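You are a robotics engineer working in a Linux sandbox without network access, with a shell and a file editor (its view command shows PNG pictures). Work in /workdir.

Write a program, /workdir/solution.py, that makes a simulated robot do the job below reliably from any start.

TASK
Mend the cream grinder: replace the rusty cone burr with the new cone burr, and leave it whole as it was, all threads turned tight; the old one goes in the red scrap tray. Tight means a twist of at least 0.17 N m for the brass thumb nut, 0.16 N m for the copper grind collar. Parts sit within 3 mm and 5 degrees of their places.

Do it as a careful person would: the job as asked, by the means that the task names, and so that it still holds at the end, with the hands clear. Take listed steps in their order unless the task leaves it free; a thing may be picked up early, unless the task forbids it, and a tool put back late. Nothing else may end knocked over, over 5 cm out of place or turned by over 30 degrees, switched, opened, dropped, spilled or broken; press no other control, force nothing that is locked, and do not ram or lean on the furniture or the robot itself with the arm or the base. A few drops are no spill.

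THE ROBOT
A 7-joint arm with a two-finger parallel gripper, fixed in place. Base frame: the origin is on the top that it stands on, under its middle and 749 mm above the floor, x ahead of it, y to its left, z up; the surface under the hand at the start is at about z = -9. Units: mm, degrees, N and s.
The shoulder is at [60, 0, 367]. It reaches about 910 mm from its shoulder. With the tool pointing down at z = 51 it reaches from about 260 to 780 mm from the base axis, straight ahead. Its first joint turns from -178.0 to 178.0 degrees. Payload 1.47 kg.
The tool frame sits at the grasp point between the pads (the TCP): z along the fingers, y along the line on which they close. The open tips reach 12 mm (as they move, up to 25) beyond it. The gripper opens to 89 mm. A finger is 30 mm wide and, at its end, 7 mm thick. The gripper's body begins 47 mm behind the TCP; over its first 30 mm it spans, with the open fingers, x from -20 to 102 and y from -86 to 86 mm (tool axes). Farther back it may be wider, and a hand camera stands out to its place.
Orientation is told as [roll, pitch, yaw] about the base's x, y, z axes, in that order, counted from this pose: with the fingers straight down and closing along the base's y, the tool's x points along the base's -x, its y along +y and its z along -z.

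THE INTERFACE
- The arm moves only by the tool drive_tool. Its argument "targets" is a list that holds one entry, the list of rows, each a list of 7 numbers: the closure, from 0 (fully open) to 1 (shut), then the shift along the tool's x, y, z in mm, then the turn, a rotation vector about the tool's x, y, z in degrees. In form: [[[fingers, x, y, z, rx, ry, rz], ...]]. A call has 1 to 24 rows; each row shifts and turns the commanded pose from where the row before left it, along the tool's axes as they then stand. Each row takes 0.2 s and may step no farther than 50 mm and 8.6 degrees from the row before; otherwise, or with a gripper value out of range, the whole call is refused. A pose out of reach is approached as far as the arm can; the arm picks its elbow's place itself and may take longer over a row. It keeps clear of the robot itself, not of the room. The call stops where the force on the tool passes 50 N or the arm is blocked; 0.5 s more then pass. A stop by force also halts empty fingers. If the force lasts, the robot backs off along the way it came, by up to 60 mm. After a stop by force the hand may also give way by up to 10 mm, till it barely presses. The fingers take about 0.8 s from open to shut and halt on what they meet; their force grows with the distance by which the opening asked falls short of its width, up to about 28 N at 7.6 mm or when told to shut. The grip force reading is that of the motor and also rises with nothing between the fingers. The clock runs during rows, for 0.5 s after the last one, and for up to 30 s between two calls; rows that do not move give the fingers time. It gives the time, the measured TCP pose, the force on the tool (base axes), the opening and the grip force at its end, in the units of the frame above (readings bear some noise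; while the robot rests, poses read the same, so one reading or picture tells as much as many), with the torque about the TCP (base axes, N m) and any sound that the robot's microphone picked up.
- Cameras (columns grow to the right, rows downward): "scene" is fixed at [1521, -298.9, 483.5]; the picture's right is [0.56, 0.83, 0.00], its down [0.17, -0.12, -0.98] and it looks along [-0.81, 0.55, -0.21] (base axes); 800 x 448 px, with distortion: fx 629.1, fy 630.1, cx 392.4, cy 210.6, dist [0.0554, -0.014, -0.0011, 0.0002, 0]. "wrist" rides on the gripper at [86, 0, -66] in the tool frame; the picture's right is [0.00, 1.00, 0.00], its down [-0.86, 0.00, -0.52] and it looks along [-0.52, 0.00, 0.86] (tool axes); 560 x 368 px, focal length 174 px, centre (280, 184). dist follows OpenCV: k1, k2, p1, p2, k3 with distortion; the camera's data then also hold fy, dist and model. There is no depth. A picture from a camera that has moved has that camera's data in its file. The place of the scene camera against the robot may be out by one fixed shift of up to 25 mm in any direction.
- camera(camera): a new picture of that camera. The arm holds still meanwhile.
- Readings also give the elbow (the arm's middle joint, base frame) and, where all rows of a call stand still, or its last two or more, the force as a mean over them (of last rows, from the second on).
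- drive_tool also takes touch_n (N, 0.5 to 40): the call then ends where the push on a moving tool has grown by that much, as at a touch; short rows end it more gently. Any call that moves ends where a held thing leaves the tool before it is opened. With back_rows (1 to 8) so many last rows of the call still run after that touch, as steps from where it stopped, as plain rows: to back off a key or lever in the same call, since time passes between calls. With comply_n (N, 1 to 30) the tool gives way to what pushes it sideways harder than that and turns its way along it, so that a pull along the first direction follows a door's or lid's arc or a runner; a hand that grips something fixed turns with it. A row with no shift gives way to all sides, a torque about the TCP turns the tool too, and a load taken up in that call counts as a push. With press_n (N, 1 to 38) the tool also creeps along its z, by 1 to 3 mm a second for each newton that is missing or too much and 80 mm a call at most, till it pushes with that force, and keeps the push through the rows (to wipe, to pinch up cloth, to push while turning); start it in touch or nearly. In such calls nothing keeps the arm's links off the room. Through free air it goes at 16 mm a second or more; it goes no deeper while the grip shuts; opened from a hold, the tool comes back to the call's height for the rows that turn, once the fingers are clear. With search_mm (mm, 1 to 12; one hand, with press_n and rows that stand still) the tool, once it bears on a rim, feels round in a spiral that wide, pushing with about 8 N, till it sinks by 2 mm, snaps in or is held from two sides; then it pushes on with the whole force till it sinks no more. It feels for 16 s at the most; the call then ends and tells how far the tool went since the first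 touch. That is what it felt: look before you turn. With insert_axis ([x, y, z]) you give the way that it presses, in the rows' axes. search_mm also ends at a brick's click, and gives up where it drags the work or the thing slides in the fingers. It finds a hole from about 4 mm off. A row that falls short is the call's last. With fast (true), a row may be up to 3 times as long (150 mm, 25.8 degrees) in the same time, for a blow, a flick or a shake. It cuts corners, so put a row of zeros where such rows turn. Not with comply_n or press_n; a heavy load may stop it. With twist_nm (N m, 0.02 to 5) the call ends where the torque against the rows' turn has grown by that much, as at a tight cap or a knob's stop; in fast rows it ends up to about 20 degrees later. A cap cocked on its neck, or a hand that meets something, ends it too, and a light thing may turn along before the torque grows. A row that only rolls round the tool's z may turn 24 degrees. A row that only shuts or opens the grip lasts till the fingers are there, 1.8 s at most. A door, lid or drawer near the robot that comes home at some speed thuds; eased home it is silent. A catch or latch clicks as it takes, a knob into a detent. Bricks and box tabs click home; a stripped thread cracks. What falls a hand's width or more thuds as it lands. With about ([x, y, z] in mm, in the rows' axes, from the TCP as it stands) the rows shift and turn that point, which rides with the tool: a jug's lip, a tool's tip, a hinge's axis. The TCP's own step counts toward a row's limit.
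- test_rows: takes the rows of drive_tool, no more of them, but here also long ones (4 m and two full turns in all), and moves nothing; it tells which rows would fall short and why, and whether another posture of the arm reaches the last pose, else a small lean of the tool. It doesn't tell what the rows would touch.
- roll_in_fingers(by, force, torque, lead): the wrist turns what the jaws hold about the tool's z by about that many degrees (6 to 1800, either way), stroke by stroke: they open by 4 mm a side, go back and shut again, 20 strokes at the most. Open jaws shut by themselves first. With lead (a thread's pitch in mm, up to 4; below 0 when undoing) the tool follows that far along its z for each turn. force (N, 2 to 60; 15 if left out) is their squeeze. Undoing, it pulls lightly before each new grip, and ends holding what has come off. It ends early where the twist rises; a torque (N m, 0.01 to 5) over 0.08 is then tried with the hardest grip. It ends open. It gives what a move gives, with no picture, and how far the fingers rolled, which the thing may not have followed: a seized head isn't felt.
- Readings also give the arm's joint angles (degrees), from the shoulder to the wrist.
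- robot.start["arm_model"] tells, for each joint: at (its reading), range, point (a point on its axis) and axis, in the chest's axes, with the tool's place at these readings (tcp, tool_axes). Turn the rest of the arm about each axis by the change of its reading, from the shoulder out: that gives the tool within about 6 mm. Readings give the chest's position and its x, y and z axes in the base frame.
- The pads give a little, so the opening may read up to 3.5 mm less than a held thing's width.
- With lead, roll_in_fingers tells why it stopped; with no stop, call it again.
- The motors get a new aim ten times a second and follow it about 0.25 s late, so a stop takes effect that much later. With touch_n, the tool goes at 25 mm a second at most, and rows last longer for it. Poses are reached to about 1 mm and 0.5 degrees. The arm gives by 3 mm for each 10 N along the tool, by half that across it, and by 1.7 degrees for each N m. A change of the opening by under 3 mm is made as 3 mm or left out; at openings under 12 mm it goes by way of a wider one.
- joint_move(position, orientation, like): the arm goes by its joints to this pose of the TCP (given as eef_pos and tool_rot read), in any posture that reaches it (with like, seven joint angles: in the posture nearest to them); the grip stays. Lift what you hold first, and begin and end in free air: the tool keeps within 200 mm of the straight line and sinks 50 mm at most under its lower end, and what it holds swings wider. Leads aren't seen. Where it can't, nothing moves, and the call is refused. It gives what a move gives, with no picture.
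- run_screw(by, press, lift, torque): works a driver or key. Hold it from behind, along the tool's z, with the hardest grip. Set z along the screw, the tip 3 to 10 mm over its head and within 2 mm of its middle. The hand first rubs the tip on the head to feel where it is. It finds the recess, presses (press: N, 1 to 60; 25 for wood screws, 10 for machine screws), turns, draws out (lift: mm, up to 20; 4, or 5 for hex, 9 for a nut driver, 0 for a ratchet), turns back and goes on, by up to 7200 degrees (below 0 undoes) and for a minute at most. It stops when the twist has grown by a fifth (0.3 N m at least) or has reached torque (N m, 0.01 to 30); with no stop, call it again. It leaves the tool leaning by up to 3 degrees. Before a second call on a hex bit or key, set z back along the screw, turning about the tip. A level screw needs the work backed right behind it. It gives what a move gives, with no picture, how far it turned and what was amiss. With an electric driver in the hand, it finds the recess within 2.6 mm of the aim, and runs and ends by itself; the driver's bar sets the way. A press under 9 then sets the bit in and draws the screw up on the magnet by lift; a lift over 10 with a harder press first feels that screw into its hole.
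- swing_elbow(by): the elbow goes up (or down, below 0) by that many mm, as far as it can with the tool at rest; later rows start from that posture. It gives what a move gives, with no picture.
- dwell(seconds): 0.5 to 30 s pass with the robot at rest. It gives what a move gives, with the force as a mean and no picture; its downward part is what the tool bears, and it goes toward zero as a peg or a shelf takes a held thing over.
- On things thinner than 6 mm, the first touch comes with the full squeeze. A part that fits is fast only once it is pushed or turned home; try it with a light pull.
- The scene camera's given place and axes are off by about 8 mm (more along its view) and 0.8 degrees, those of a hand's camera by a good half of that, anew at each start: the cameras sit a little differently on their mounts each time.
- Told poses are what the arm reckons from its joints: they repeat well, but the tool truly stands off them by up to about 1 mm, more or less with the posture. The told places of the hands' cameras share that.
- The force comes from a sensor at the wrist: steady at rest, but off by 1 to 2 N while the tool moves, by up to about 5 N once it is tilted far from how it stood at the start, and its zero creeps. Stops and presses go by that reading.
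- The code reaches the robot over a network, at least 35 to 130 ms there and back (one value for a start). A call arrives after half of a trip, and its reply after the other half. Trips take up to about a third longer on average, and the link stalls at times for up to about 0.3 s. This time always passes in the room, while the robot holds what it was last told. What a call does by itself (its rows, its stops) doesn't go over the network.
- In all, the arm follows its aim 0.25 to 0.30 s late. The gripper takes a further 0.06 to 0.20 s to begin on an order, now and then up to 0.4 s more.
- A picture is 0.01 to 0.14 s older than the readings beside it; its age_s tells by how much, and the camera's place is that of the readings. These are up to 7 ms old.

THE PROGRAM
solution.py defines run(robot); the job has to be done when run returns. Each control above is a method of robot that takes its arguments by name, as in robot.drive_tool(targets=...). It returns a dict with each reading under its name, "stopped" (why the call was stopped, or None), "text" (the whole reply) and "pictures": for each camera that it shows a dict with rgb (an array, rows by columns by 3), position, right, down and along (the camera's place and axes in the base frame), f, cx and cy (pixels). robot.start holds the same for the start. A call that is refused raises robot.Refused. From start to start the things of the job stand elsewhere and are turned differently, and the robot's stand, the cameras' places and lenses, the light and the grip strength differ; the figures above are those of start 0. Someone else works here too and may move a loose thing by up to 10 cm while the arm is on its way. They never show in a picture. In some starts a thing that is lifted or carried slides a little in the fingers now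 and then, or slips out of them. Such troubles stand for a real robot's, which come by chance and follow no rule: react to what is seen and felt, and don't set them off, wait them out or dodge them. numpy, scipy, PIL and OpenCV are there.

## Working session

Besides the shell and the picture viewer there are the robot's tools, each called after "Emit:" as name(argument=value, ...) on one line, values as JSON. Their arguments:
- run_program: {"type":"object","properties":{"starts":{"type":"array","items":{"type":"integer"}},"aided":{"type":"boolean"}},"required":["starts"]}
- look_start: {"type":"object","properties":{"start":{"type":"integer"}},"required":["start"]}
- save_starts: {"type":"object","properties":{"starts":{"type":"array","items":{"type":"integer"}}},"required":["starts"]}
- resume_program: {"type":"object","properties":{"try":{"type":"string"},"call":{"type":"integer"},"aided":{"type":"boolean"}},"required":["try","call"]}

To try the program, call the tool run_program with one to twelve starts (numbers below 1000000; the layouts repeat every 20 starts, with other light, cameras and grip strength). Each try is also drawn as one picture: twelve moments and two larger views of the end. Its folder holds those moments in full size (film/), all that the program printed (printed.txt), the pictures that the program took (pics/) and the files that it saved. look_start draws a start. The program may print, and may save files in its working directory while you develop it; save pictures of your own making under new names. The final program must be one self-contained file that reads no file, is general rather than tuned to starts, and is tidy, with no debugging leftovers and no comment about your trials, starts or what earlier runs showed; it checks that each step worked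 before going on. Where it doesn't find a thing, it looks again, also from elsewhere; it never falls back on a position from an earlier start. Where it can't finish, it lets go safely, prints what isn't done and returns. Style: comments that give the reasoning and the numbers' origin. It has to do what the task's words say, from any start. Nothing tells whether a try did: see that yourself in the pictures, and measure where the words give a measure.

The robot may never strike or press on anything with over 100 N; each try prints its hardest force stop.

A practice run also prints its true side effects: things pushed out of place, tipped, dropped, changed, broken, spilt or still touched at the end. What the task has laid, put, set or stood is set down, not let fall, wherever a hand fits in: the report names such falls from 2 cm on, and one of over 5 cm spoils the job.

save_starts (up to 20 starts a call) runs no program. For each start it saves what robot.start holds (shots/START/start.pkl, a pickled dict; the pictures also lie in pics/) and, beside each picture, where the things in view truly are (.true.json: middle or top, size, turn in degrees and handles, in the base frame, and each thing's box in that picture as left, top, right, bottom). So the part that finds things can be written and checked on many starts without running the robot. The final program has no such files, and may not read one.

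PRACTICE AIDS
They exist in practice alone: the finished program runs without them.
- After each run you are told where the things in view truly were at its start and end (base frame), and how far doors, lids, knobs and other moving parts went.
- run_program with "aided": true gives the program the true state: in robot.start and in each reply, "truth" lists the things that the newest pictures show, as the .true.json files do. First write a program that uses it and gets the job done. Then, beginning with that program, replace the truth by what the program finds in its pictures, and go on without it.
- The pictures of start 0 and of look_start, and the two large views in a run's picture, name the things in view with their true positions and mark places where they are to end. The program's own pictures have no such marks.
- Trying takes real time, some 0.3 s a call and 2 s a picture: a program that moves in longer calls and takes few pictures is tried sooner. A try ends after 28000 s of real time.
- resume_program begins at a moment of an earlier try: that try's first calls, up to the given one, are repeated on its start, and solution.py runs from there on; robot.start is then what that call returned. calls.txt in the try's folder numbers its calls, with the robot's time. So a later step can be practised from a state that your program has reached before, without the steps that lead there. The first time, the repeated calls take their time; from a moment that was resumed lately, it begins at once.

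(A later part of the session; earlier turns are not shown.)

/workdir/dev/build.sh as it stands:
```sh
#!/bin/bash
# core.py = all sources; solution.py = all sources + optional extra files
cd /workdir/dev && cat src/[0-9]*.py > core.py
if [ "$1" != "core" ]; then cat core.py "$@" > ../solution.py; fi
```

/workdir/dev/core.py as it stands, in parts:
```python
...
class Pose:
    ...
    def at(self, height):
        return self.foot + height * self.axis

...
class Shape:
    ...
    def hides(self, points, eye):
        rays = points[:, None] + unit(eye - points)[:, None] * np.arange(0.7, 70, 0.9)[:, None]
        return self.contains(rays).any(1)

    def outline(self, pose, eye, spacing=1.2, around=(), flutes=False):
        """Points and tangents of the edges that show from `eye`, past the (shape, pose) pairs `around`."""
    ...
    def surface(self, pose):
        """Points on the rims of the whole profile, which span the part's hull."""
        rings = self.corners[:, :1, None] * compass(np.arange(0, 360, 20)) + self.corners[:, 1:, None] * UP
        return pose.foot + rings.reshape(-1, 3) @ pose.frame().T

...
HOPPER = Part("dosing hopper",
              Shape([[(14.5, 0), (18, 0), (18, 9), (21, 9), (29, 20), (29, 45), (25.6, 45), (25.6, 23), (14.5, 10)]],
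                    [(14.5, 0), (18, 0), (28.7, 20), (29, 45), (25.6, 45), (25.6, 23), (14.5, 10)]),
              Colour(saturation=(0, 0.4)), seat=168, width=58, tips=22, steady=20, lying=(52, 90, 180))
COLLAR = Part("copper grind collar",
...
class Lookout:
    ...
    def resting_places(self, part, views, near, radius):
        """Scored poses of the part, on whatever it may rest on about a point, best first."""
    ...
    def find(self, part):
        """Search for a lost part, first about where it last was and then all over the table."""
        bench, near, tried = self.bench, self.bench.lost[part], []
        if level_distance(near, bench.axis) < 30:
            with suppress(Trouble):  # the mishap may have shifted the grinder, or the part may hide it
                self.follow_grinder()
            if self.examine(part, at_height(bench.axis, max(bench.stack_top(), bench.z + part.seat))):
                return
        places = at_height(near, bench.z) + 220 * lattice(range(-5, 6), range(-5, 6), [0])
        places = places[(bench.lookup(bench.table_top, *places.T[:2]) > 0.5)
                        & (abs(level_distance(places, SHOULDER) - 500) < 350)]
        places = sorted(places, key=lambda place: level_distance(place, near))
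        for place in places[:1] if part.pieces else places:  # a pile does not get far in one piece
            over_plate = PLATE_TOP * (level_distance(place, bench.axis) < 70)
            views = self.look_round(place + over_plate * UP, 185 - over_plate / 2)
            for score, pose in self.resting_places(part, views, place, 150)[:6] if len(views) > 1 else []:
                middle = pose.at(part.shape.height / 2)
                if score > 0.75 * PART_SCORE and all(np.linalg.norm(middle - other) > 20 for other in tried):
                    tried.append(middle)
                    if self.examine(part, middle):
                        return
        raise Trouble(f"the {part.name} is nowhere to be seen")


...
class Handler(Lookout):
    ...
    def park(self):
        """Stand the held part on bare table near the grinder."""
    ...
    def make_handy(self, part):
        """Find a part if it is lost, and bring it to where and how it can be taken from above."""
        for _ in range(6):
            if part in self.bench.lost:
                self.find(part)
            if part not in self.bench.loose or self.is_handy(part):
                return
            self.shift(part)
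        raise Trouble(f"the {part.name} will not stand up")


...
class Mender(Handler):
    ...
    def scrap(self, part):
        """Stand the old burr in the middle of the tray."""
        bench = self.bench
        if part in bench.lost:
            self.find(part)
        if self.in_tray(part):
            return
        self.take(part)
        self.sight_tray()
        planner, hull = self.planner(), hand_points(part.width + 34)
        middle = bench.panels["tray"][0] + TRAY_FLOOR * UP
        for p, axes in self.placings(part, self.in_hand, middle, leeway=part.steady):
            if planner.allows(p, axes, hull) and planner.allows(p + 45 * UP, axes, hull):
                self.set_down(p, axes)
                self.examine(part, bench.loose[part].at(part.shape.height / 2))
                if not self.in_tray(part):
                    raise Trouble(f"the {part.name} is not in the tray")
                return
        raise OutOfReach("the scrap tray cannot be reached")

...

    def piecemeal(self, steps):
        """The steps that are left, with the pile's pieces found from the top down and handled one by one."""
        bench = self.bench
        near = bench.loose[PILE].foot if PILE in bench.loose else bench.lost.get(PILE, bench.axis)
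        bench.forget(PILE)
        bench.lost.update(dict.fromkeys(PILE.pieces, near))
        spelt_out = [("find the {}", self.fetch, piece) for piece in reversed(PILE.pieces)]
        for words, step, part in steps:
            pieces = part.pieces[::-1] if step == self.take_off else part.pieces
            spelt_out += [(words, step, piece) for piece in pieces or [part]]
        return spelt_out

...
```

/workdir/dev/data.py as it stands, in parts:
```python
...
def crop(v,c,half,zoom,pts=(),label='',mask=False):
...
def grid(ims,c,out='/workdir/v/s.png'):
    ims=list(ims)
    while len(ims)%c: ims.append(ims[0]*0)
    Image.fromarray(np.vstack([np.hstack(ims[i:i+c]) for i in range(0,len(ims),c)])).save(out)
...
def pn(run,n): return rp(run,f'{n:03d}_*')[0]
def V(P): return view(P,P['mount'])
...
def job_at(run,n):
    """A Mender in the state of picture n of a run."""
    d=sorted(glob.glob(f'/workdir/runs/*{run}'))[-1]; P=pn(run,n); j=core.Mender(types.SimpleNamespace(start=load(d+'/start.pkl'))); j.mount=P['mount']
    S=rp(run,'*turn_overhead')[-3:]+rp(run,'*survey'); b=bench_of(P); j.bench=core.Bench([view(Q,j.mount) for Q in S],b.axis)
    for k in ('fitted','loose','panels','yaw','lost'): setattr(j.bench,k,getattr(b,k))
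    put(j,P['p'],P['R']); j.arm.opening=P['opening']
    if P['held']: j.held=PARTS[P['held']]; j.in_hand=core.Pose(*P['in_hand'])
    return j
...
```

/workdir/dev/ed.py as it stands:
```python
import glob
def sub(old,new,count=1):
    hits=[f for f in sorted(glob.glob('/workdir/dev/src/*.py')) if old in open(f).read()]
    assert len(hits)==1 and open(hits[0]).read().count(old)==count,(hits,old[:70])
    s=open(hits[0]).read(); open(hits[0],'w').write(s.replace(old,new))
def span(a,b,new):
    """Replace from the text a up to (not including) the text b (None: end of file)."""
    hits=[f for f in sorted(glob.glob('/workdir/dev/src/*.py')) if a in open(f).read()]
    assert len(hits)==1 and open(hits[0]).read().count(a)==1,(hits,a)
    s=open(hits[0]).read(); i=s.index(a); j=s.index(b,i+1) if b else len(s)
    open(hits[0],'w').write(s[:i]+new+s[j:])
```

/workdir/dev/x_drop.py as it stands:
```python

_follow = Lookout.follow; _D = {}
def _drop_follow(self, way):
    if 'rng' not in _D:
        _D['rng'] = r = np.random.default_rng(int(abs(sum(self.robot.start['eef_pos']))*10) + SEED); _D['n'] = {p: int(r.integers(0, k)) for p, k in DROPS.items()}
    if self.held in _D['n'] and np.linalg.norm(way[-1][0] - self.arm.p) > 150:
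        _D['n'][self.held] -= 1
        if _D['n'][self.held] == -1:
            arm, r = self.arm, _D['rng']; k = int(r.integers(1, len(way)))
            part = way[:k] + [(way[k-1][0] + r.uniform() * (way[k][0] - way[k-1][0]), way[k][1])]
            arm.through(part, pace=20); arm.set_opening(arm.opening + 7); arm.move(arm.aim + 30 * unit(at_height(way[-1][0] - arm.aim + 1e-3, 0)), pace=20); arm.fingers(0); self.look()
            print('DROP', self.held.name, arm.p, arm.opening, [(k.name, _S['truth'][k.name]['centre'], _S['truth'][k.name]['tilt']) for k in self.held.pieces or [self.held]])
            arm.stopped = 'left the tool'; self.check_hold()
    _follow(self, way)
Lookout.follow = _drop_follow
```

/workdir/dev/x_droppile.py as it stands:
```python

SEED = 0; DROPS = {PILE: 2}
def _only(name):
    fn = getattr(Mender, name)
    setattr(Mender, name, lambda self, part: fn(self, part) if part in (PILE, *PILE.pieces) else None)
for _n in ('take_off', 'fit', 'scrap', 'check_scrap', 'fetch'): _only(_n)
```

Emit:
run_program(starts=[9,14,13,16], aided=true)

```text
start 9: the program ran to its end; ended at 3395 s after 1062 calls; force stops 0; side effects: none; picture: runs/041_start9/film.png
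truly, at the start (base frame, mm): cream grinder middle [513.0, 208.0, 86.0], turned -25.0 degrees; new cone burr middle [736.0, 237.0, 22.0], turned 73.0 degrees; dosing hopper middle [521.0, 225.0, 186.0], turned -25.0 degrees; bellows middle [521.0, 225.0, 221.0], turned -25.0 degrees; bellows lid middle [521.0, 225.0, 250.0], turned -25.0 degrees; copper grind collar middle [521.0, 225.0, 155.0], turned -25.0 degrees; red scrap tray top [328.0, 311.0, -1.0], turned -2.0 degrees; red scrap tray middle [328.0, 311.0, 8.0], turned -2.0 degrees
truly, at the end (base frame, mm): cream grinder middle [513.0, 208.0, 86.0], turned -25.0 degrees; new cone burr middle [736.0, 237.0, 22.0], turned 73.0 degrees; ring burr middle [521.0, 225.0, 150.0], turned -25.0 degrees; dosing hopper middle [741.0, -65.0, 22.0], turned 55.0 degrees; bellows middle [680.0, -133.0, 16.0], turned 123.0 degrees; bellows lid middle [501.0, -54.0, 10.0], turned -103.0 degrees; brass thumb nut middle [521.0, 225.0, 174.0], turned -25.0 degrees; copper grind collar middle [521.0, 225.0, 155.0], turned -25.0 degrees; rusty cone burr middle [521.0, 225.0, 152.0], turned -25.0 degrees; red scrap tray top [328.0, 311.0, -1.0], turned -2.0 degrees; red scrap tray middle [328.0, 311.0, 8.0], turned -2.0 degrees
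truly, parts that move: brown cake box front wall turns from 90 (shut) to 0 (open) degrees: -0 at the start, -0 to -0 on the way, -0 at the end; brown cake box wall top turns from 90 (shut) to 0 (open) degrees: -0 at the start, -0 to -0 on the way, -0 at the end; brown cake box inner wall turns from 90 (shut) to 0 (open) degrees: 0 at the start, 0 to 0 on the way, 0 at the end
DROP hopper with its bellows and lid [535.1 106.4 234.7] 0.0 [('dosing hopper', [727.0, -61.0, 22.0], 71), ('bellows', [672.0, -71.0, 24.0], 90), ('bellows lid', [501.0, -54.0, 10.0], 0)]
Trying again: the hopper with its bellows and lid slipped out of the fingers.
Trying again: the hopper with its bellows and lid is nowhere to be seen.
Trying again: the hopper with its bellows and lid is nowhere to be seen.
Going on piece by piece: the hopper with its bellows and lid is nowhere to be seen.
Trying again: the dosing hopper is nowhere to be seen.
Trying again: the dosing hopper is nowhere to be seen.
Trying again: the dosing hopper is nowhere to be seen.
Giving up: the dosing hopper is nowhere to be seen.
Not done: find the dosing hopper; take off the bellows lid; take off the bellows; take off the dosing hopper; take off the copper grind collar; take off the ring burr; take off the brass thumb nut; put the rusty cone burr in the scrap tray; fit the new cone burr; fit the brass thumb nut; fit the ring burr; fit the copper grind collar; fit the dosing hopper; fit the bellows; fit the bellows lid; see that the rusty cone burr is still in the tray.

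start 14: the program ran to its end; ended at 3307 s after 916 calls; force stops 0; side effects: burr lid on the floor; picture: runs/041_start14/film.png
truly, at the start (base frame, mm): cream grinder middle [481.0, 149.0, 83.0], turned -103.0 degrees; new cone burr middle [400.0, -175.0, 4.0], turned -4.0 degrees; dosing hopper middle [500.0, 144.0, 182.0], turned -103.0 degrees; bellows middle [500.0, 144.0, 218.0], turned -103.0 degrees; bellows lid middle [500.0, 144.0, 246.0], turned -103.0 degrees; copper grind collar middle [500.0, 144.0, 152.0], turned -103.0 degrees; red scrap tray top [709.0, 229.0, -4.0], turned -124.0 degrees
truly, at the end (base frame, mm): cream grinder middle [481.0, 149.0, 83.0], turned -103.0 degrees; new cone burr middle [400.0, -175.0, 4.0], turned -4.0 degrees; ring burr middle [500.0, 144.0, 147.0], turned -103.0 degrees; dosing hopper middle [184.0, 86.0, 14.0], turned -75.0 degrees; bellows middle [121.0, 240.0, 13.0], turned -6.0 degrees; brass thumb nut middle [500.0, 144.0, 170.0], turned -103.0 degrees; copper grind collar middle [500.0, 144.0, 152.0], turned -103.0 degrees
DROP hopper with its bellows and lid [173.5  75.7 159.1] 0.0 [('dosing hopper', [184.0, 86.0, 14.0], 0), ('bellows', [121.0, 240.0, 13.0], 180), ('bellows lid', [1157.0, 1517.0, -718.0], 84)]
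Trying again: the hopper with its bellows and lid slipped out of the fingers.
Trying again: the hopper with its bellows and lid is nowhere to be seen.
Trying again: the hopper with its bellows and lid is nowhere to be seen.
Going on piece by piece: the hopper with its bellows and lid is nowhere to be seen.
Trying again: the bellows lid is nowhere to be seen.
Trying again: the bellows lid is nowhere to be seen.
Trying again: the bellows lid is nowhere to be seen.
Giving up: the bellows lid is nowhere to be seen.
Not done: find the bellows lid; find the bellows; find the dosing hopper; take off the bellows lid; take off the bellows; take off the dosing hopper; take off the copper grind collar; take off the ring burr; take off the brass thumb nut; put the rusty cone burr in the scrap tray; fit the new cone burr; fit the brass thumb nut; fit the ring burr; fit the copper grind collar; fit the dosing hopper; fit the bellows; fit the bellows lid; see that the rusty cone burr is still in the tray.

start 13: the program ran to its end; ended at 470 s after 180 calls; force stops 0; side effects: none; picture: runs/041_start13/film.png
truly, at the start (base frame, mm): cream grinder middle [168.0, 487.0, 87.0], turned -53.0 degrees; new cone burr middle [298.0, 311.0, 23.0], turned -125.0 degrees; dosing hopper middle [183.0, 498.0, 186.0], turned -53.0 degrees; bellows middle [183.0, 498.0, 222.0], turned -53.0 degrees; bellows lid middle [183.0, 498.0, 250.0], turned -53.0 degrees; copper grind collar middle [183.0, 498.0, 156.0], turned -53.0 degrees; red scrap tray top [7.0, 681.0, 0.0], turned -40.0 degrees
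truly, at the end (base frame, mm): cream grinder middle [168.0, 487.0, 87.0], turned -53.0 degrees; new cone burr middle [298.0, 311.0, 23.0], turned -125.0 degrees; ring burr middle [183.0, 498.0, 151.0], turned -53.0 degrees; dosing hopper middle [6.0, 507.0, 24.0], turned 9.0 degrees; bellows middle [13.0, 470.0, 24.0], turned 11.0 degrees; bellows lid middle [35.0, 383.0, 12.0], turned 11.0 degrees; brass thumb nut middle [183.0, 498.0, 174.0], turned -53.0 degrees; copper grind collar middle [183.0, 498.0, 156.0], turned -53.0 degrees; rusty cone burr middle [183.0, 498.0, 153.0], turned -53.0 degrees; red scrap tray top [7.0, 681.0, 0.0], turned -40.0 degrees; red t-shirt middle [381.0, 628.0, 17.0], its own corners (two of the hem, then the upper outer ends) [[351.0, 582.0, -1.0], [382.0, 635.0, -3.0], [441.0, 593.0, -3.0], [284.0, 703.0, -3.0]], the middle of its top edge [402.0, 682.0, -3.0], 22% lying open
DROP hopper with its bellows and lid [-13.  568.4 232.2] 0.0 [('dosing hopper', [6.0, 506.0, 24.0], 87), ('bellows', [13.0, 470.0, 24.0], 90), ('bellows lid', [35.0, 383.0, 12.0], 145)]
Trying again: the hopper with its bellows and lid slipped out of the fingers.
Trying again: the hopper with its bellows and lid is nowhere to be seen.
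Trying again: the hopper with its bellows and lid is nowhere to be seen.
Going on piece by piece: the hopper with its bellows and lid is nowhere to be seen.
Trying again: the fingers met something on the way to the bellows lid.
Trying again: the fingers met something on the way to the bellows lid.
Trying again: the arm was stopped on its way.
Giving up: the fingers met something on the way to the bellows lid.
Not done: find the bellows lid; find the bellows; find the dosing hopper; take off the bellows lid; take off the bellows; take off the dosing hopper; take off the copper grind collar; take off the ring burr; take off the brass thumb nut; put the rusty cone burr in the scrap tray; fit the new cone burr; fit the brass thumb nut; fit the ring burr; fit the copper grind collar; fit the dosing hopper; fit the bellows; fit the bellows lid; see that the rusty cone burr is still in the tray.

start 16: the program ran to its end; ended at 151 s after 83 calls; force stops 0; side effects: none; picture: runs/041_start16/film.png
truly, at the start (base frame, mm): cream grinder middle [213.0, 432.0, 87.0], turned -97.0 degrees; new cone burr middle [307.0, 267.0, 23.0], turned 39.0 degrees; dosing hopper middle [232.0, 430.0, 186.0], turned -97.0 degrees; bellows middle [232.0, 430.0, 222.0], turned -97.0 degrees; bellows lid middle [232.0, 430.0, 250.0], turned -97.0 degrees; copper grind collar middle [232.0, 430.0, 156.0], turned -97.0 degrees; red scrap tray top [179.0, 718.0, 0.0], turned -89.0 degrees; grinder leaflet middle [538.0, 157.0, 128.0], turned -69.0 degrees; spare part card middle [289.0, 249.0, 8.0], turned -72.0 degrees
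truly, at the end (base frame, mm): cream grinder middle [213.0, 432.0, 87.0], turned -97.0 degrees; new cone burr middle [307.0, 267.0, 23.0], turned 39.0 degrees; dosing hopper middle [232.0, 430.0, 186.0], turned -108.0 degrees; bellows middle [232.0, 430.0, 222.0], turned -108.0 degrees; bellows lid middle [233.0, 430.0, 250.0], turned -108.0 degrees; copper grind collar middle [232.0, 430.0, 156.0], turned -97.0 degrees; red scrap tray top [179.0, 718.0, 0.0], turned -89.0 degrees; spare part card middle [289.0, 249.0, 8.0], turned -72.0 degrees
truly, parts that move: brown cake box lid turns from 90 (shut) to 0 (open) degrees: 0 at the start, 0 to 0 on the way, 0 at the end
DROP hopper with its bellows and lid [ 12.  469.6 119.9] 0.0 [('dosing hopper', [9.0, 501.0, 18.0], 0), ('bellows', [9.0, 502.0, 54.0], 0), ('bellows lid', [10.0, 502.0, 82.0], 0)]
Trying again: the hopper with its bellows and lid slipped out of the fingers.
The grinder is mended.
```

```bash
cd /workdir/runs/041_start9; grep -n '!!\|^>' log.txt | head -30; grep -n 'resting_places hopper' log.txt | cut -c1-200 | head -22; cd ../041_start13; grep -n '!!\|^>' log.txt | head -30; grep -B8 'met something' log.txt | grep -v ' pic ' | cut -c1-230 | head -40; grep 'resting_places lid' log.txt | cut -c1-200 | head
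```

```text
1:>survey
28:>take_off pile
50: !!park Trouble('the hopper with its bellows and lid slipped out of the fingers')
51:>take_off pile
65:  !!find Trouble('the hopper with its bellows and lid is nowhere to be seen')
66:>take_off pile
77:  !!find Trouble('the hopper with its bellows and lid is nowhere to be seen')
78:>take_off pile
89:  !!find Trouble('the hopper with its bellows and lid is nowhere to be seen')
90:>piecemeal ((take off the {}, <lambda>, pile), (take off the {}, <lambda>, collar), (take off the {}, <lambda>, ring), (take off the {}, <lambda>, nut) ..11)
91:>fetch lid
110:>fetch bellows
218:>fetch hopper
439:  !!find Trouble('the dosing hopper is nowhere to be seen')
440:>fetch hopper
608:  !!find Trouble('the dosing hopper is nowhere to be seen')
609:>fetch hopper
803:  !!find Trouble('the dosing hopper is nowhere to be seen')
804:>fetch hopper
993:  !!find Trouble('the dosing hopper is nowhere to be seen')
994:>withdraw
230:   =resting_places hopper -> ((0.24, P([493.7 159.2 36.3] t85.2@66)), (0.21, P([493.2 126.6 23.3] t61.9@65)), (0.21, P([525.9 193.3 45.2] t94.9@-114)), (0.21, P([497.6 124.9 22.5] t61.9@65)) ..52)
238:    =resting_places hopper -> ((0.13, P([533.8 182.1 37.7] t89.0@-116)), (0.12, P([478.1 136.4 39.2] t91.9@63)), (0.11, P([505.0 145.9 39.3] t92.2@156)), (0.10, P([475.9 137.4 36.9] t90.5@60)) ..4
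248:   =resting_places hopper -> ((0.23, P([557.6 319.5 10.5] t54.6@-115)), (0.23, P([558.8 319.6 11.3] t54.6@-115)), (0.23, P([564.5 316.0 10.2] t54.5@-115)), (0.17, P([554.5 315.9 7.7] t49.8@-114)) 
255:   =resting_places hopper -> ((0.14, P([294.5 199.9 8.2] t53.5@87)), (0.13, P([261.2 256.2 24.2] t91.0@-166)), (0.13, P([261.8 253.7 24.2] t90.6@-166)), (0.12, P([352.6 197.0 8.8] t51.5@89)) ..36)
265:   =resting_places hopper -> ((0.08, P([657.9 -229.0 9.1] t50.9@-109)), (0.08, P([657.4 -117.6 11.0] t55.9@90)), (0.07, P([626.1 -113.8 9.1] t52.5@48)), (0.07, P([625.4 -105.5 25.7] t91.3@20)) ..2
272:   =resting_places hopper -> ((0.29, P([618.3 168.9 8.2] t47.5@155)), (0.25, P([759.3 -29.7 11.5] t54.0@-131)), (0.16, P([773.2 -33.0 10.6] t53.9@-159)), (0.15, P([756.1 -26.3 20.5] t84.3@-110)) .
281:    =resting_places hopper -> ((0.09, P([593.0 194.8 6.5] t50.9@154)), (0.07, P([630.0 191.9 7.9] t49.7@161)), (0.06, P([594.3 151.1 23.2] t89.7@137)), (0.05, P([603.9 194.0 11.1] t57.9@163)) ..24
289:    =resting_places hopper -> ((0.19, P([726.3 -53.0 21.4] t85.6@-37)), (0.18, P([734.3 -85.7 27.5] t90.6@54)), (0.17, P([728.2 -50.2 21.8] t85.5@-45)), (0.16, P([768.1 -71.3 8.6] t51.4@173)) ..24
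299:   =resting_places hopper -> ((0.29, P([433.2 271.0 10.4] t55.1@-25)), (0.27, P([431.1 266.2 10.3] t55.0@-25)), (0.26, P([428.8 260.7 9.9] t55.0@-25)), (0.20, P([426.4 254.8 9.4] t55.0@-25)) ..36)
307:    =resting_places hopper -> ((0.12, P([487.3 231.4 25.2] t95.1@157)), (0.11, P([445.1 252.7 10.4] t60.1@-38)), (0.10, P([490.8 227.3 165.6] t89.3@154)), (0.10, P([458.9 263.2 167.6] t91.1@-50)) 
314:   =resting_places hopper -> ((0.32, P([713.6 465.4 12.2] t56.6@153)), (0.23, P([764.5 201.8 22.2] t83.9@-136)), (0.21, P([769.1 197.1 22.5] t84.0@-136)), (0.20, P([718.5 469.9 9.6] t48.0@158)) ..
326:    =resting_places hopper -> ((0.15, P([680.0 503.5 27.8] t95.9@-19)), (0.08, P([725.3 493.4 24.3] t88.4@167)), (0.07, P([688.8 499.5 12.5] t55.6@-2)), (0.07, P([741.4 490.8 25.8] t94.0@160)) ..2
336:   =resting_places hopper -> ((0.15, P([180.3 22.7 9.3] t49.1@-155)), (0.15, P([176.1 -53.7 2.9] t34.2@166)), (0.15, P([172.0 -66.0 3.1] t33.6@158)), (0.15, P([182.2 3.4 8.9] t52.3@-179)) ..24) 12
343:   =resting_places hopper -> ((0.22, P([712.0 -46.7 27.7] t95.2@-33)), (0.20, P([768.8 -69.6 8.3] t53.3@178)), (0.20, P([768.4 -68.8 8.3] t53.5@179)), (0.19, P([762.8 -48.7 21.1] t85.1@-137)) ..24
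353:   =resting_places hopper -> ((0.27, P([619.6 660.9 8.4] t48.6@62)), (0.27, P([624.9 659.0 7.8] t47.6@58)), (0.26, P([651.1 635.1 19.0] t45.6@53)), (0.25, P([644.8 647.2 9.4] t50.0@66)) ..21) 40s
367:    =resting_places hopper -> ((0.17, P([633.8 640.2 21.8] t50.5@65)), (0.17, P([620.0 661.4 6.6] t53.0@71)), (0.16, P([642.4 645.7 11.6] t51.3@64)), (0.09, P([642.5 638.5 19.9] t48.9@66)) ..12) 3
381:    =resting_places hopper -> ((0.13, P([632.8 655.6 7.8] t47.9@68)), (0.11, P([656.6 618.6 32.8] t50.0@89)), (0.11, P([673.4 664.5 50.3] t92.1@-125)), (0.11, P([663.9 653.0 45.4] t88.7@-84)) ..12
395:    =resting_places hopper -> ((0.17, P([636.7 639.0 22.4] t50.2@64)), (0.16, P([622.0 659.5 8.7] t52.6@68)), (0.14, P([644.6 645.6 11.2] t50.4@65)), (0.14, P([642.3 637.1 21.6] t50.4@64)) ..12) 5
402:   =resting_places hopper -> ((0.19, P([12.5 225.5 8.9] t53.5@167)), (0.15, P([222.1 205.5 24.4] t90.3@-129)), (0.15, P([209.2 300.9 10.6] t55.5@-3)), (0.12, P([182.0 287.3 9.1] t50.4@17)) ..24) 1
409:   =resting_places hopper -> ((0.28, P([300.3 416.1 9.8] t52.6@-92)), (0.27, P([320.0 414.7 8.9] t52.4@-91)), (0.22, P([341.3 428.2 11.2] t55.0@-93)), (0.19, P([353.4 414.2 9.0] t52.3@-91)) ..24) 
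417:    =resting_places hopper -> ((0.12, P([302.6 415.5 8.3] t52.2@-91)), (0.12, P([325.3 412.2 9.3] t60.5@-92)), (0.12, P([313.2 416.8 11.4] t52.2@-91)), (0.10, P([298.0 361.9 21.8] t89.6@88)) ..24)
424:   =resting_places hopper -> ((0.20, P([217.3 571.8 47.6] t92.5@174)), (0.17, P([152.1 585.1 24.7] t56.6@-18)), (0.16, P([210.2 554.9 23.8] t90.3@-52)), (0.14, P([151.7 582.7 24.0] t55.0@-12)) ..1
1:>survey
28:>take_off pile
50: !!park Trouble('the hopper with its bellows and lid slipped out of the fingers')
51:>take_off pile
64:  !!find Trouble('the hopper with its bellows and lid is nowhere to be seen')
65:>take_off pile
75:  !!find Trouble('the hopper with its bellows and lid is nowhere to be seen')
76:>take_off pile
86:  !!find Trouble('the hopper with its bellows and lid is nowhere to be seen')
87:>piecemeal ((take off the {}, <lambda>, pile), (take off the {}, <lambda>, collar), (take off the {}, <lambda>, ring), (take off the {}, <lambda>, nut) ..11)
88:>fetch lid
127:  !!shift Trouble('the fingers met something on the way to the bellows lid')
128:>fetch lid
156:  !!shift Trouble('the fingers met something on the way to the bellows lid')
157:>fetch lid
176:   !!examine Trouble('the arm was stopped on its way')
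177:>fetch lid
205:  !!shift Trouble('the fingers met something on the way to the bellows lid')
206:>withdraw
    =resting_places lid -> ((0.75, P([41.5 377.3 23.3] t144.4@138)), (0.75, P([41.5 377.3 23.3] t144.4@138)), (0.33, P([43.6 381.9 24.5] t145.1@-180)), (0.30, P([40.2 376.9 24.1] t147.5@96)) ..19) 3s
  >shift lid
   >right_elbow [31.1 386.7 83.3] H(-42.2 l-39.9,-43.9)
    #97 t266 7r d[5.6 -12.9 -298.9] rz-6 | [30.2 399.4 394.7] H(-15.8 l-0.2,0.2) F [0.2 -0.1 -0.3] T0.00 o88.7    
   #99 t269 10r d[-127.2 10.2 270.1] rz22 | [31.1 385.9 83.1] H(-42.1 l-40.0,-44.0) F [0.0 -0.2 0.1] T0.01 o75.6    
   #100 t272 12r d[-49.1 -0.3 28.8] rz0 touch_n=4.00 | [30.9 387.3 44.2] H(-42.1 l-39.9,-43.9) F [0.0 0.1 -0.1] T-0.02 o75.6 row 10: touch   
   #101 t274 4r d[0.0 0.0 0.0] rz0 | [30.9 387.4 44.4] H(-42.1 l-39.9,-43.9) F [-0.0 -0.0 0.6] T-0.02 o82.8    
   #102 t275 4r d[38.7 0.0 -22.9] rz0 | [30.9 386.4 89.2] H(-42.1 l-39.9,-43.9) F [0.1 -0.2 -0.1] T0.01 o82.8    
  !!shift Trouble('the fingers met something on the way to the bellows lid')
--
    =resting_places lid -> ((0.75, P([41.3 377.3 23.2] t144.4@137)), (0.75, P([41.3 377.3 23.2] t144.4@137)), (0.41, P([42.6 379.1 23.4] t145.3@159)), (0.34, P([39.0 375.5 24.2] t145.2@103)) ..18) 3s
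  >shift lid
   >right_elbow [31.0 386.7 83.1] H(-42.8 l-40.4,-43.6)
    #123 t333 7r d[5.1 -12.5 -299.1] rz-6 | [30.8 398.4 394.5] H(-15.7 l0.3,0.2) F [0.0 0.0 -0.3] T-0.01 o88.7    
   #125 t337 10r d[-127.4 10.1 270.2] rz23 | [30.5 386.3 82.4] H(-42.5 l-40.2,-43.9) F [0.3 0.4 -0.1] T-0.06 o75.6    
   #126 t340 12r d[-48.9 -0.2 28.9] rz0 touch_n=4.00 | [31.0 386.7 43.6] H(-42.6 l-40.1,-43.8) F [0.2 0.0 -0.1] T-0.02 o75.6 row 10: touch   
   #127 t341 4r d[0.0 0.0 0.0] rz0 | [31.0 386.6 43.8] H(-42.6 l-40.1,-43.8) F [0.2 -0.1 0.4] T-0.02 o82.8    
   #128 t342 4r d[38.8 0.0 -22.9] rz0 | [31.2 386.9 88.5] H(-42.5 l-40.1,-44.0) F [0.0 0.0 -0.3] T-0.01 o82.8    
  !!shift Trouble('the fingers met something on the way to the bellows lid')
--
    =resting_places lid -> ((0.76, P([41.4 377.1 23.3] t144.5@138)), (0.76, P([41.4 377.1 23.3] t144.5@139)), (0.36, P([43.0 379.3 24.2] t146.5@166)), (0.36, P([39.4 375.3 24.2] t145.2@108)) ..19) 3s
  >shift lid
   >right_elbow [31.0 386.4 83.2] H(-41.7 l-39.6,-44.4)
    #168 t453 7r d[5.1 -12.6 -298.9] rz-6 | [30.2 398.1 394.8] H(-15.7 l-0.0,0.2) F [-0.3 0.1 -0.6] T0.01 o88.7    
   #170 t456 10r d[-127.4 10.5 270.1] rz22 | [31.6 385.9 82.5] H(-41.5 l-39.7,-44.6) F [-0.1 -0.3 -0.2] T0.04 o75.6    
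   #171 t459 12r d[-49.1 -0.0 28.5] rz0 touch_n=4.00 | [31.0 386.5 44.1] H(-41.6 l-39.6,-44.6) F [-0.1 -0.1 0.0] T0.03 o75.6 row 10: touch   
   #172 t461 4r d[0.0 0.0 0.0] rz0 | [31.0 386.5 44.1] H(-41.5 l-39.5,-44.6) F [-0.1 -0.2 -0.2] T0.05 o82.8    
   #173 t462 4r d[38.8 0.0 -22.8] rz0 | [31.3 385.9 88.9] H(-41.5 l-39.5,-44.6) F [-0.4 0.1 -0.2] T0.02 o82.8    
  !!shift Trouble('the fingers met something on the way to the bellows lid')
   =resting_places lid -> ((0.19, P([5.8 490.9 22.1] t142.9@-21)), (0.19, P([7.6 496.8 28.8] t147.9@-91)), (0.18, P([9.1 491.3 20.4] t136.9@-149)), (0.18, P([17.5 445.5 25.5] t93.3@103)) ..47) 39s
   =resting_places lid -> ((0.08, P([-71.7 695.6 24.9] t93.3@136)), (0.08, P([-78.2 672.6 50.2] t145.8@115)), (0.07, P([-92.4 714.0 24.1] t87.9@-48)), (0.06, P([-71.3 705.2 25.3] t92.9@152)) ..36) 9s
   =resting_places lid -> ((0.74, P([40.6 377.2 24.0] t145.7@135)), (0.73, P([41.0 377.1 24.1] t144.7@137)), (0.72, P([41.0 377.1 24.1] t144.7@138)), (0.35, P([34.4 385.4 -3.7] t9.1@-67)) ..47) 29s
    =resting_places lid -> ((0.75, P([41.5 377.3 23.3] t144.4@138)), (0.75, P([41.5 377.3 23.3] t144.4@138)), (0.33, P([43.6 381.9 24.5] t145.1@-180)), (0.30, P([40.2 376.9 24.1] t147.5@96)) ..19) 3s
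   =resting_places lid -> ((0.75, P([41.2 377.6 23.8] t145.1@137)), (0.75, P([41.3 377.7 23.8] t145.1@138)), (0.75, P([41.3 377.6 23.9] t145.0@137)), (0.75, P([41.3 377.6 23.9] t145.0@138)) ..60) 35s
    =resting_places lid -> ((0.75, P([41.3 377.3 23.2] t144.4@137)), (0.75, P([41.3 377.3 23.2] t144.4@137)), (0.41, P([42.6 379.1 23.4] t145.3@159)), (0.34, P([39.0 375.5 24.2] t145.2@103)) ..18) 3s
   =resting_places lid -> ((0.76, P([41.2 377.7 24.0] t145.6@139)), (0.75, P([41.2 377.4 24.3] t145.0@136)), (0.75, P([41.3 377.4 24.3] t144.7@137)), (0.74, P([41.3 377.4 24.3] t144.7@137)) ..59) 32s
   =resting_places lid -> ((0.76, P([41.2 377.3 23.8] t144.9@137)), (0.76, P([41.3 377.4 23.8] t144.9@138)), (0.76, P([41.2 377.3 23.8] t144.9@137)), (0.73, P([41.0 378.1 23.6] t147.2@141)) ..60) 34s
    =resting_places lid -> ((0.76, P([41.4 377.1 23.3] t144.5@138)), (0.76, P([41.4 377.1 23.3] t144.5@139)), (0.36, P([43.0 379.3 24.2] t146.5@166)), (0.36, P([39.4 375.3 24.2] t145.2@108)) ..19) 3s
```

```bash
cd /workdir/dev; sed -n 282,289p ../runs/041_start9/log.txt | cut -c1-100; cat data.py | head -70
```

```text
   >examine hopper [747.3 -43.4 24.7]
    #266 t774 8r d[-255.0 11.7 -21.0] rz2 | [753.7 -57.8 109.6] H(111.4 l0.2,-0.1) F [-0.2 0.0 0.0] 
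    #267 pic 73 examine
    #269 t778 16r d[1.4 -21.4 0.3] rz115 | [733.1 -41.4 108.9] H(-3.6 l-0.1,-0.1) F [-0.1 0.1 0.0] T
    #270 pic 74 examine
    #272 t782 16r d[1.5 -20.8 0.1] rz115 | [755.1 -29.5 109.3] H(-118.6 l-0.1,0.0) F [0.1 0.1 -0.2] 
    #273 pic 75 examine
    =resting_places hopper -> ((0.19, P([726.3 -53.0 21.4] t85.6@-37)), (0.18, P([734.3 -85.7 27.5] 
import glob,pickle,types,numpy as np,cv2
from PIL import Image
import core
def rundir(i):
    return sorted(glob.glob(f'/workdir/runs/0[01][019]_start{i}'))[-1]
def load(f): return pickle.load(open(f,'rb'))
def pics(i,tag): return [load(f) for f in sorted(glob.glob(rundir(i)+f'/p*_{tag}.pkl'))]
def view(P,mount=np.zeros(6)):
    return core.View(P,mount,types.SimpleNamespace(p=np.array(P['p']),axes=P['R'],opening=P['opening']))
def crop(v,c,half,zoom,pts=(),label='',mask=False):
    c=np.rint(v.project(np.array(c,float))).astype(int); im=v.rgb*(0.6+0.4*v.open[...,None]) if mask else v.rgb
    im=np.pad(im.astype(np.uint8),((400,400),(400,400),(0,0))); c=np.clip(c,-200,[760,560])
    im=im[c[1]+400-half:c[1]+400+half,c[0]+400-half:c[0]+400+half]
    im=cv2.resize(im,None,fx=zoom,fy=zoom,interpolation=cv2.INTER_CUBIC)
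    for P,col in zip(pts,[(0,255,0),(255,0,255),(0,128,255),(255,255,0)]):
        for u in (v.project(P)-c+half+0.5)*zoom-0.5: cv2.circle(im,tuple(np.rint(u).astype(int).tolist()),0 if zoom<5 else 1,col,-1)
    if label: cv2.putText(im,label,(3,14),0,0.45,(0,0,0),3); cv2.putText(im,label,(3,14),0,0.45,(255,255,0),1)
    return im
def grid(ims,c,out='/workdir/v/s.png'):
    ims=list(ims)
    while len(ims)%c: ims.append(ims[0]*0)
    Image.fromarray(np.vstack([np.hstack(ims[i:i+c]) for i in range(0,len(ims),c)])).save(out)
np.set_printoptions(precision=2,suppress=True,linewidth=200)
PARTS={p.name:p for p in (core.LID,core.BELLOWS,core.HOPPER,core.COLLAR,core.RING,core.NUT,core.RUSTY,core.NEW,core.PILE)}
def rp(run,pat): return [load(f) for f in sorted(glob.glob(sorted(glob.glob(f'/workdir/runs/*{run}'))[-1]+f'/p{pat}.pkl'))]
def pn(run,n): return rp(run,f'{n:03d}_*')[0]
def V(P): return view(P,P['mount'])
def bench_of(P):
    b=core.Bench.__new__(core.Bench); B=P['bench']; b.axis=B['axis']; b.z=b.axis[2]; b.yaw=B['yaw']; b.grey=B['grey']; b.fitted={PARTS[n]:(B['fitted'][n] if isinstance(B['fitted'],dict) else 0.) for n in B['fitted']}; b.lost={PARTS[n]:v for n,v in B.get('lost',{}).items()}
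    b.loose={PARTS[n]:core.Pose(*v) for n,v in B['loose'].items()}; b.panels=B['panels']; return b
def held_of(P): return PARTS[P['held']],core.Pose(*P['in_hand']).carried_by(P['p'],P['R'])
def job_at(run,n):
    """A Mender in the state of picture n of a run."""
    d=sorted(glob.glob(f'/workdir/runs/*{run}'))[-1]; P=pn(run,n); j=core.Mender(types.SimpleNamespace(start=load(d+'/start.pkl'))); j.mount=P['mount']
    S=rp(run,'*turn_overhead')[-3:]+rp(run,'*survey'); b=bench_of(P); j.bench=core.Bench([view(Q,j.mount) for Q in S],b.axis)
    for k in ('fitted','loose','panels','yaw','lost'): setattr(j.bench,k,getattr(b,k))
    put(j,P['p'],P['R']); j.arm.opening=P['opening']
    if P['held']: j.held=PARTS[P['held']]; j.in_hand=core.Pose(*P['in_hand'])
    return j
def put(j,p,R): a=j.arm; a.p=a.aim=p; a.axes=a.aim_axes=R; a.q=a.chain.elbow_up(p,R)
def hmap(j,half=140):
    H=j.bench.heights(); c=((j.bench.axis[:2]+1200)/4).astype(int)
    return cv2.applyColorMap(np.sqrt(np.clip(H.top-j.bench.z,0,255)*255).astype(np.uint8)[c[1]-half:c[1]+half,c[0]-half:c[0]+half],cv2.COLORMAP_JET)[::-1,:,::-1]
```

```bash
cd /workdir/dev; python3 - <<'E'
from data import *
from core import *
j=job_at('041_start9',75)
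HOPPER.lying=(52,71,90,180)
vs=[V(pn('041_start9',n)) for n in (73,74,75)]
f=j.resting_places(HOPPER,vs,np.array([747.3,-43.4,24.7]),24)
for s,p in f[:4]: print(s,p.foot,p.tilt,p.at(22.5))
print(pn('041_start9',75)['truth']['dosing hopper'])
grid([crop(v,[741,-65,22],60,3,[HOPPER.shape.outline(f[0][1],v.eye)[0]]) for v in vs],3)
E
```

```text
0.4103065414704086 [724.48 -51.68  15.08] 70.66971921660948 [741.14 -64.83  22.53]
0.19386237468208106 [726.31 -53.05  21.48] 85.70042933343397 [744.16 -66.64  23.17]
0.17818651915078196 [734.25 -85.69  27.62] 90.63162627791509 [747.46 -67.48  27.37]
0.17166651326246343 [728.2  -50.05  22.16] 85.63591219846148 [743.87 -66.1   23.87]
{'name': 'dosing hopper', 'centre': [741.0, -65.0, 22.0], 'size': [58.0, 58.0, 45.0], 'yaw': 55.0, 'tilt': 70, 'foot_top_z': [-17.0, 62.0]}
```

View /workdir/v/s.png

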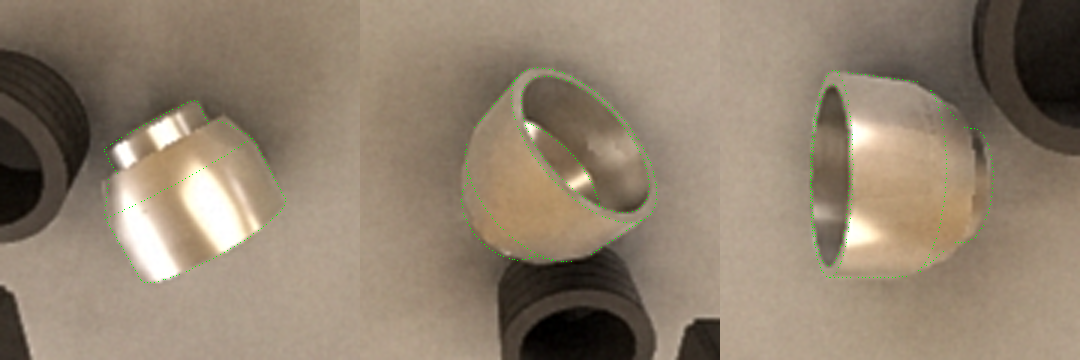

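```bash
cd /workdir/dev; python3 - <<'E'
from ed import *
sub("steady=20, lying=(52, 90, 180))","steady=20, lying=(52, 71, 90, 180))")
sub('''        """Search for a lost part, first about where it last was and then all over the table."""
        bench, near, tried = self.bench, self.bench.lost[part], []
''','''        """If a part is lost, search for it, first about where it last was and then all over the table."""
        bench, near, tried = self.bench, self.bench.lost.get(part), []
        if near is None:
            return
''')
sub('''            if part in self.bench.lost:
                self.find(part)
            if part not in''','''            self.find(part)
            if part not in''')
sub('''        if part in bench.lost:
            self.find(part)
        if self.in_tray''','''        self.find(part)
        if self.in_tray''')
sub('''    def piecemeal(self, steps):''','''    def uncover(self, part):
        """Find a piece of the pile, and lift it off any piece that it still rides on and hides."""
        if self.held:
            self.park()
        self.find(part)
        if part in self.bench.loose and part.shape.surface(self.bench.loose[part])[:, 2].min() > self.bench.z + 30:
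            self.make_handy(part)

    def piecemeal(self, steps):''')
sub('''[("find the {}", self.fetch, piece) for''','''[("find the {}", self.uncover, piece) for''')
E
./build.sh trace.py x_drop.py x_droppile.py
```

```text
(no output)
```

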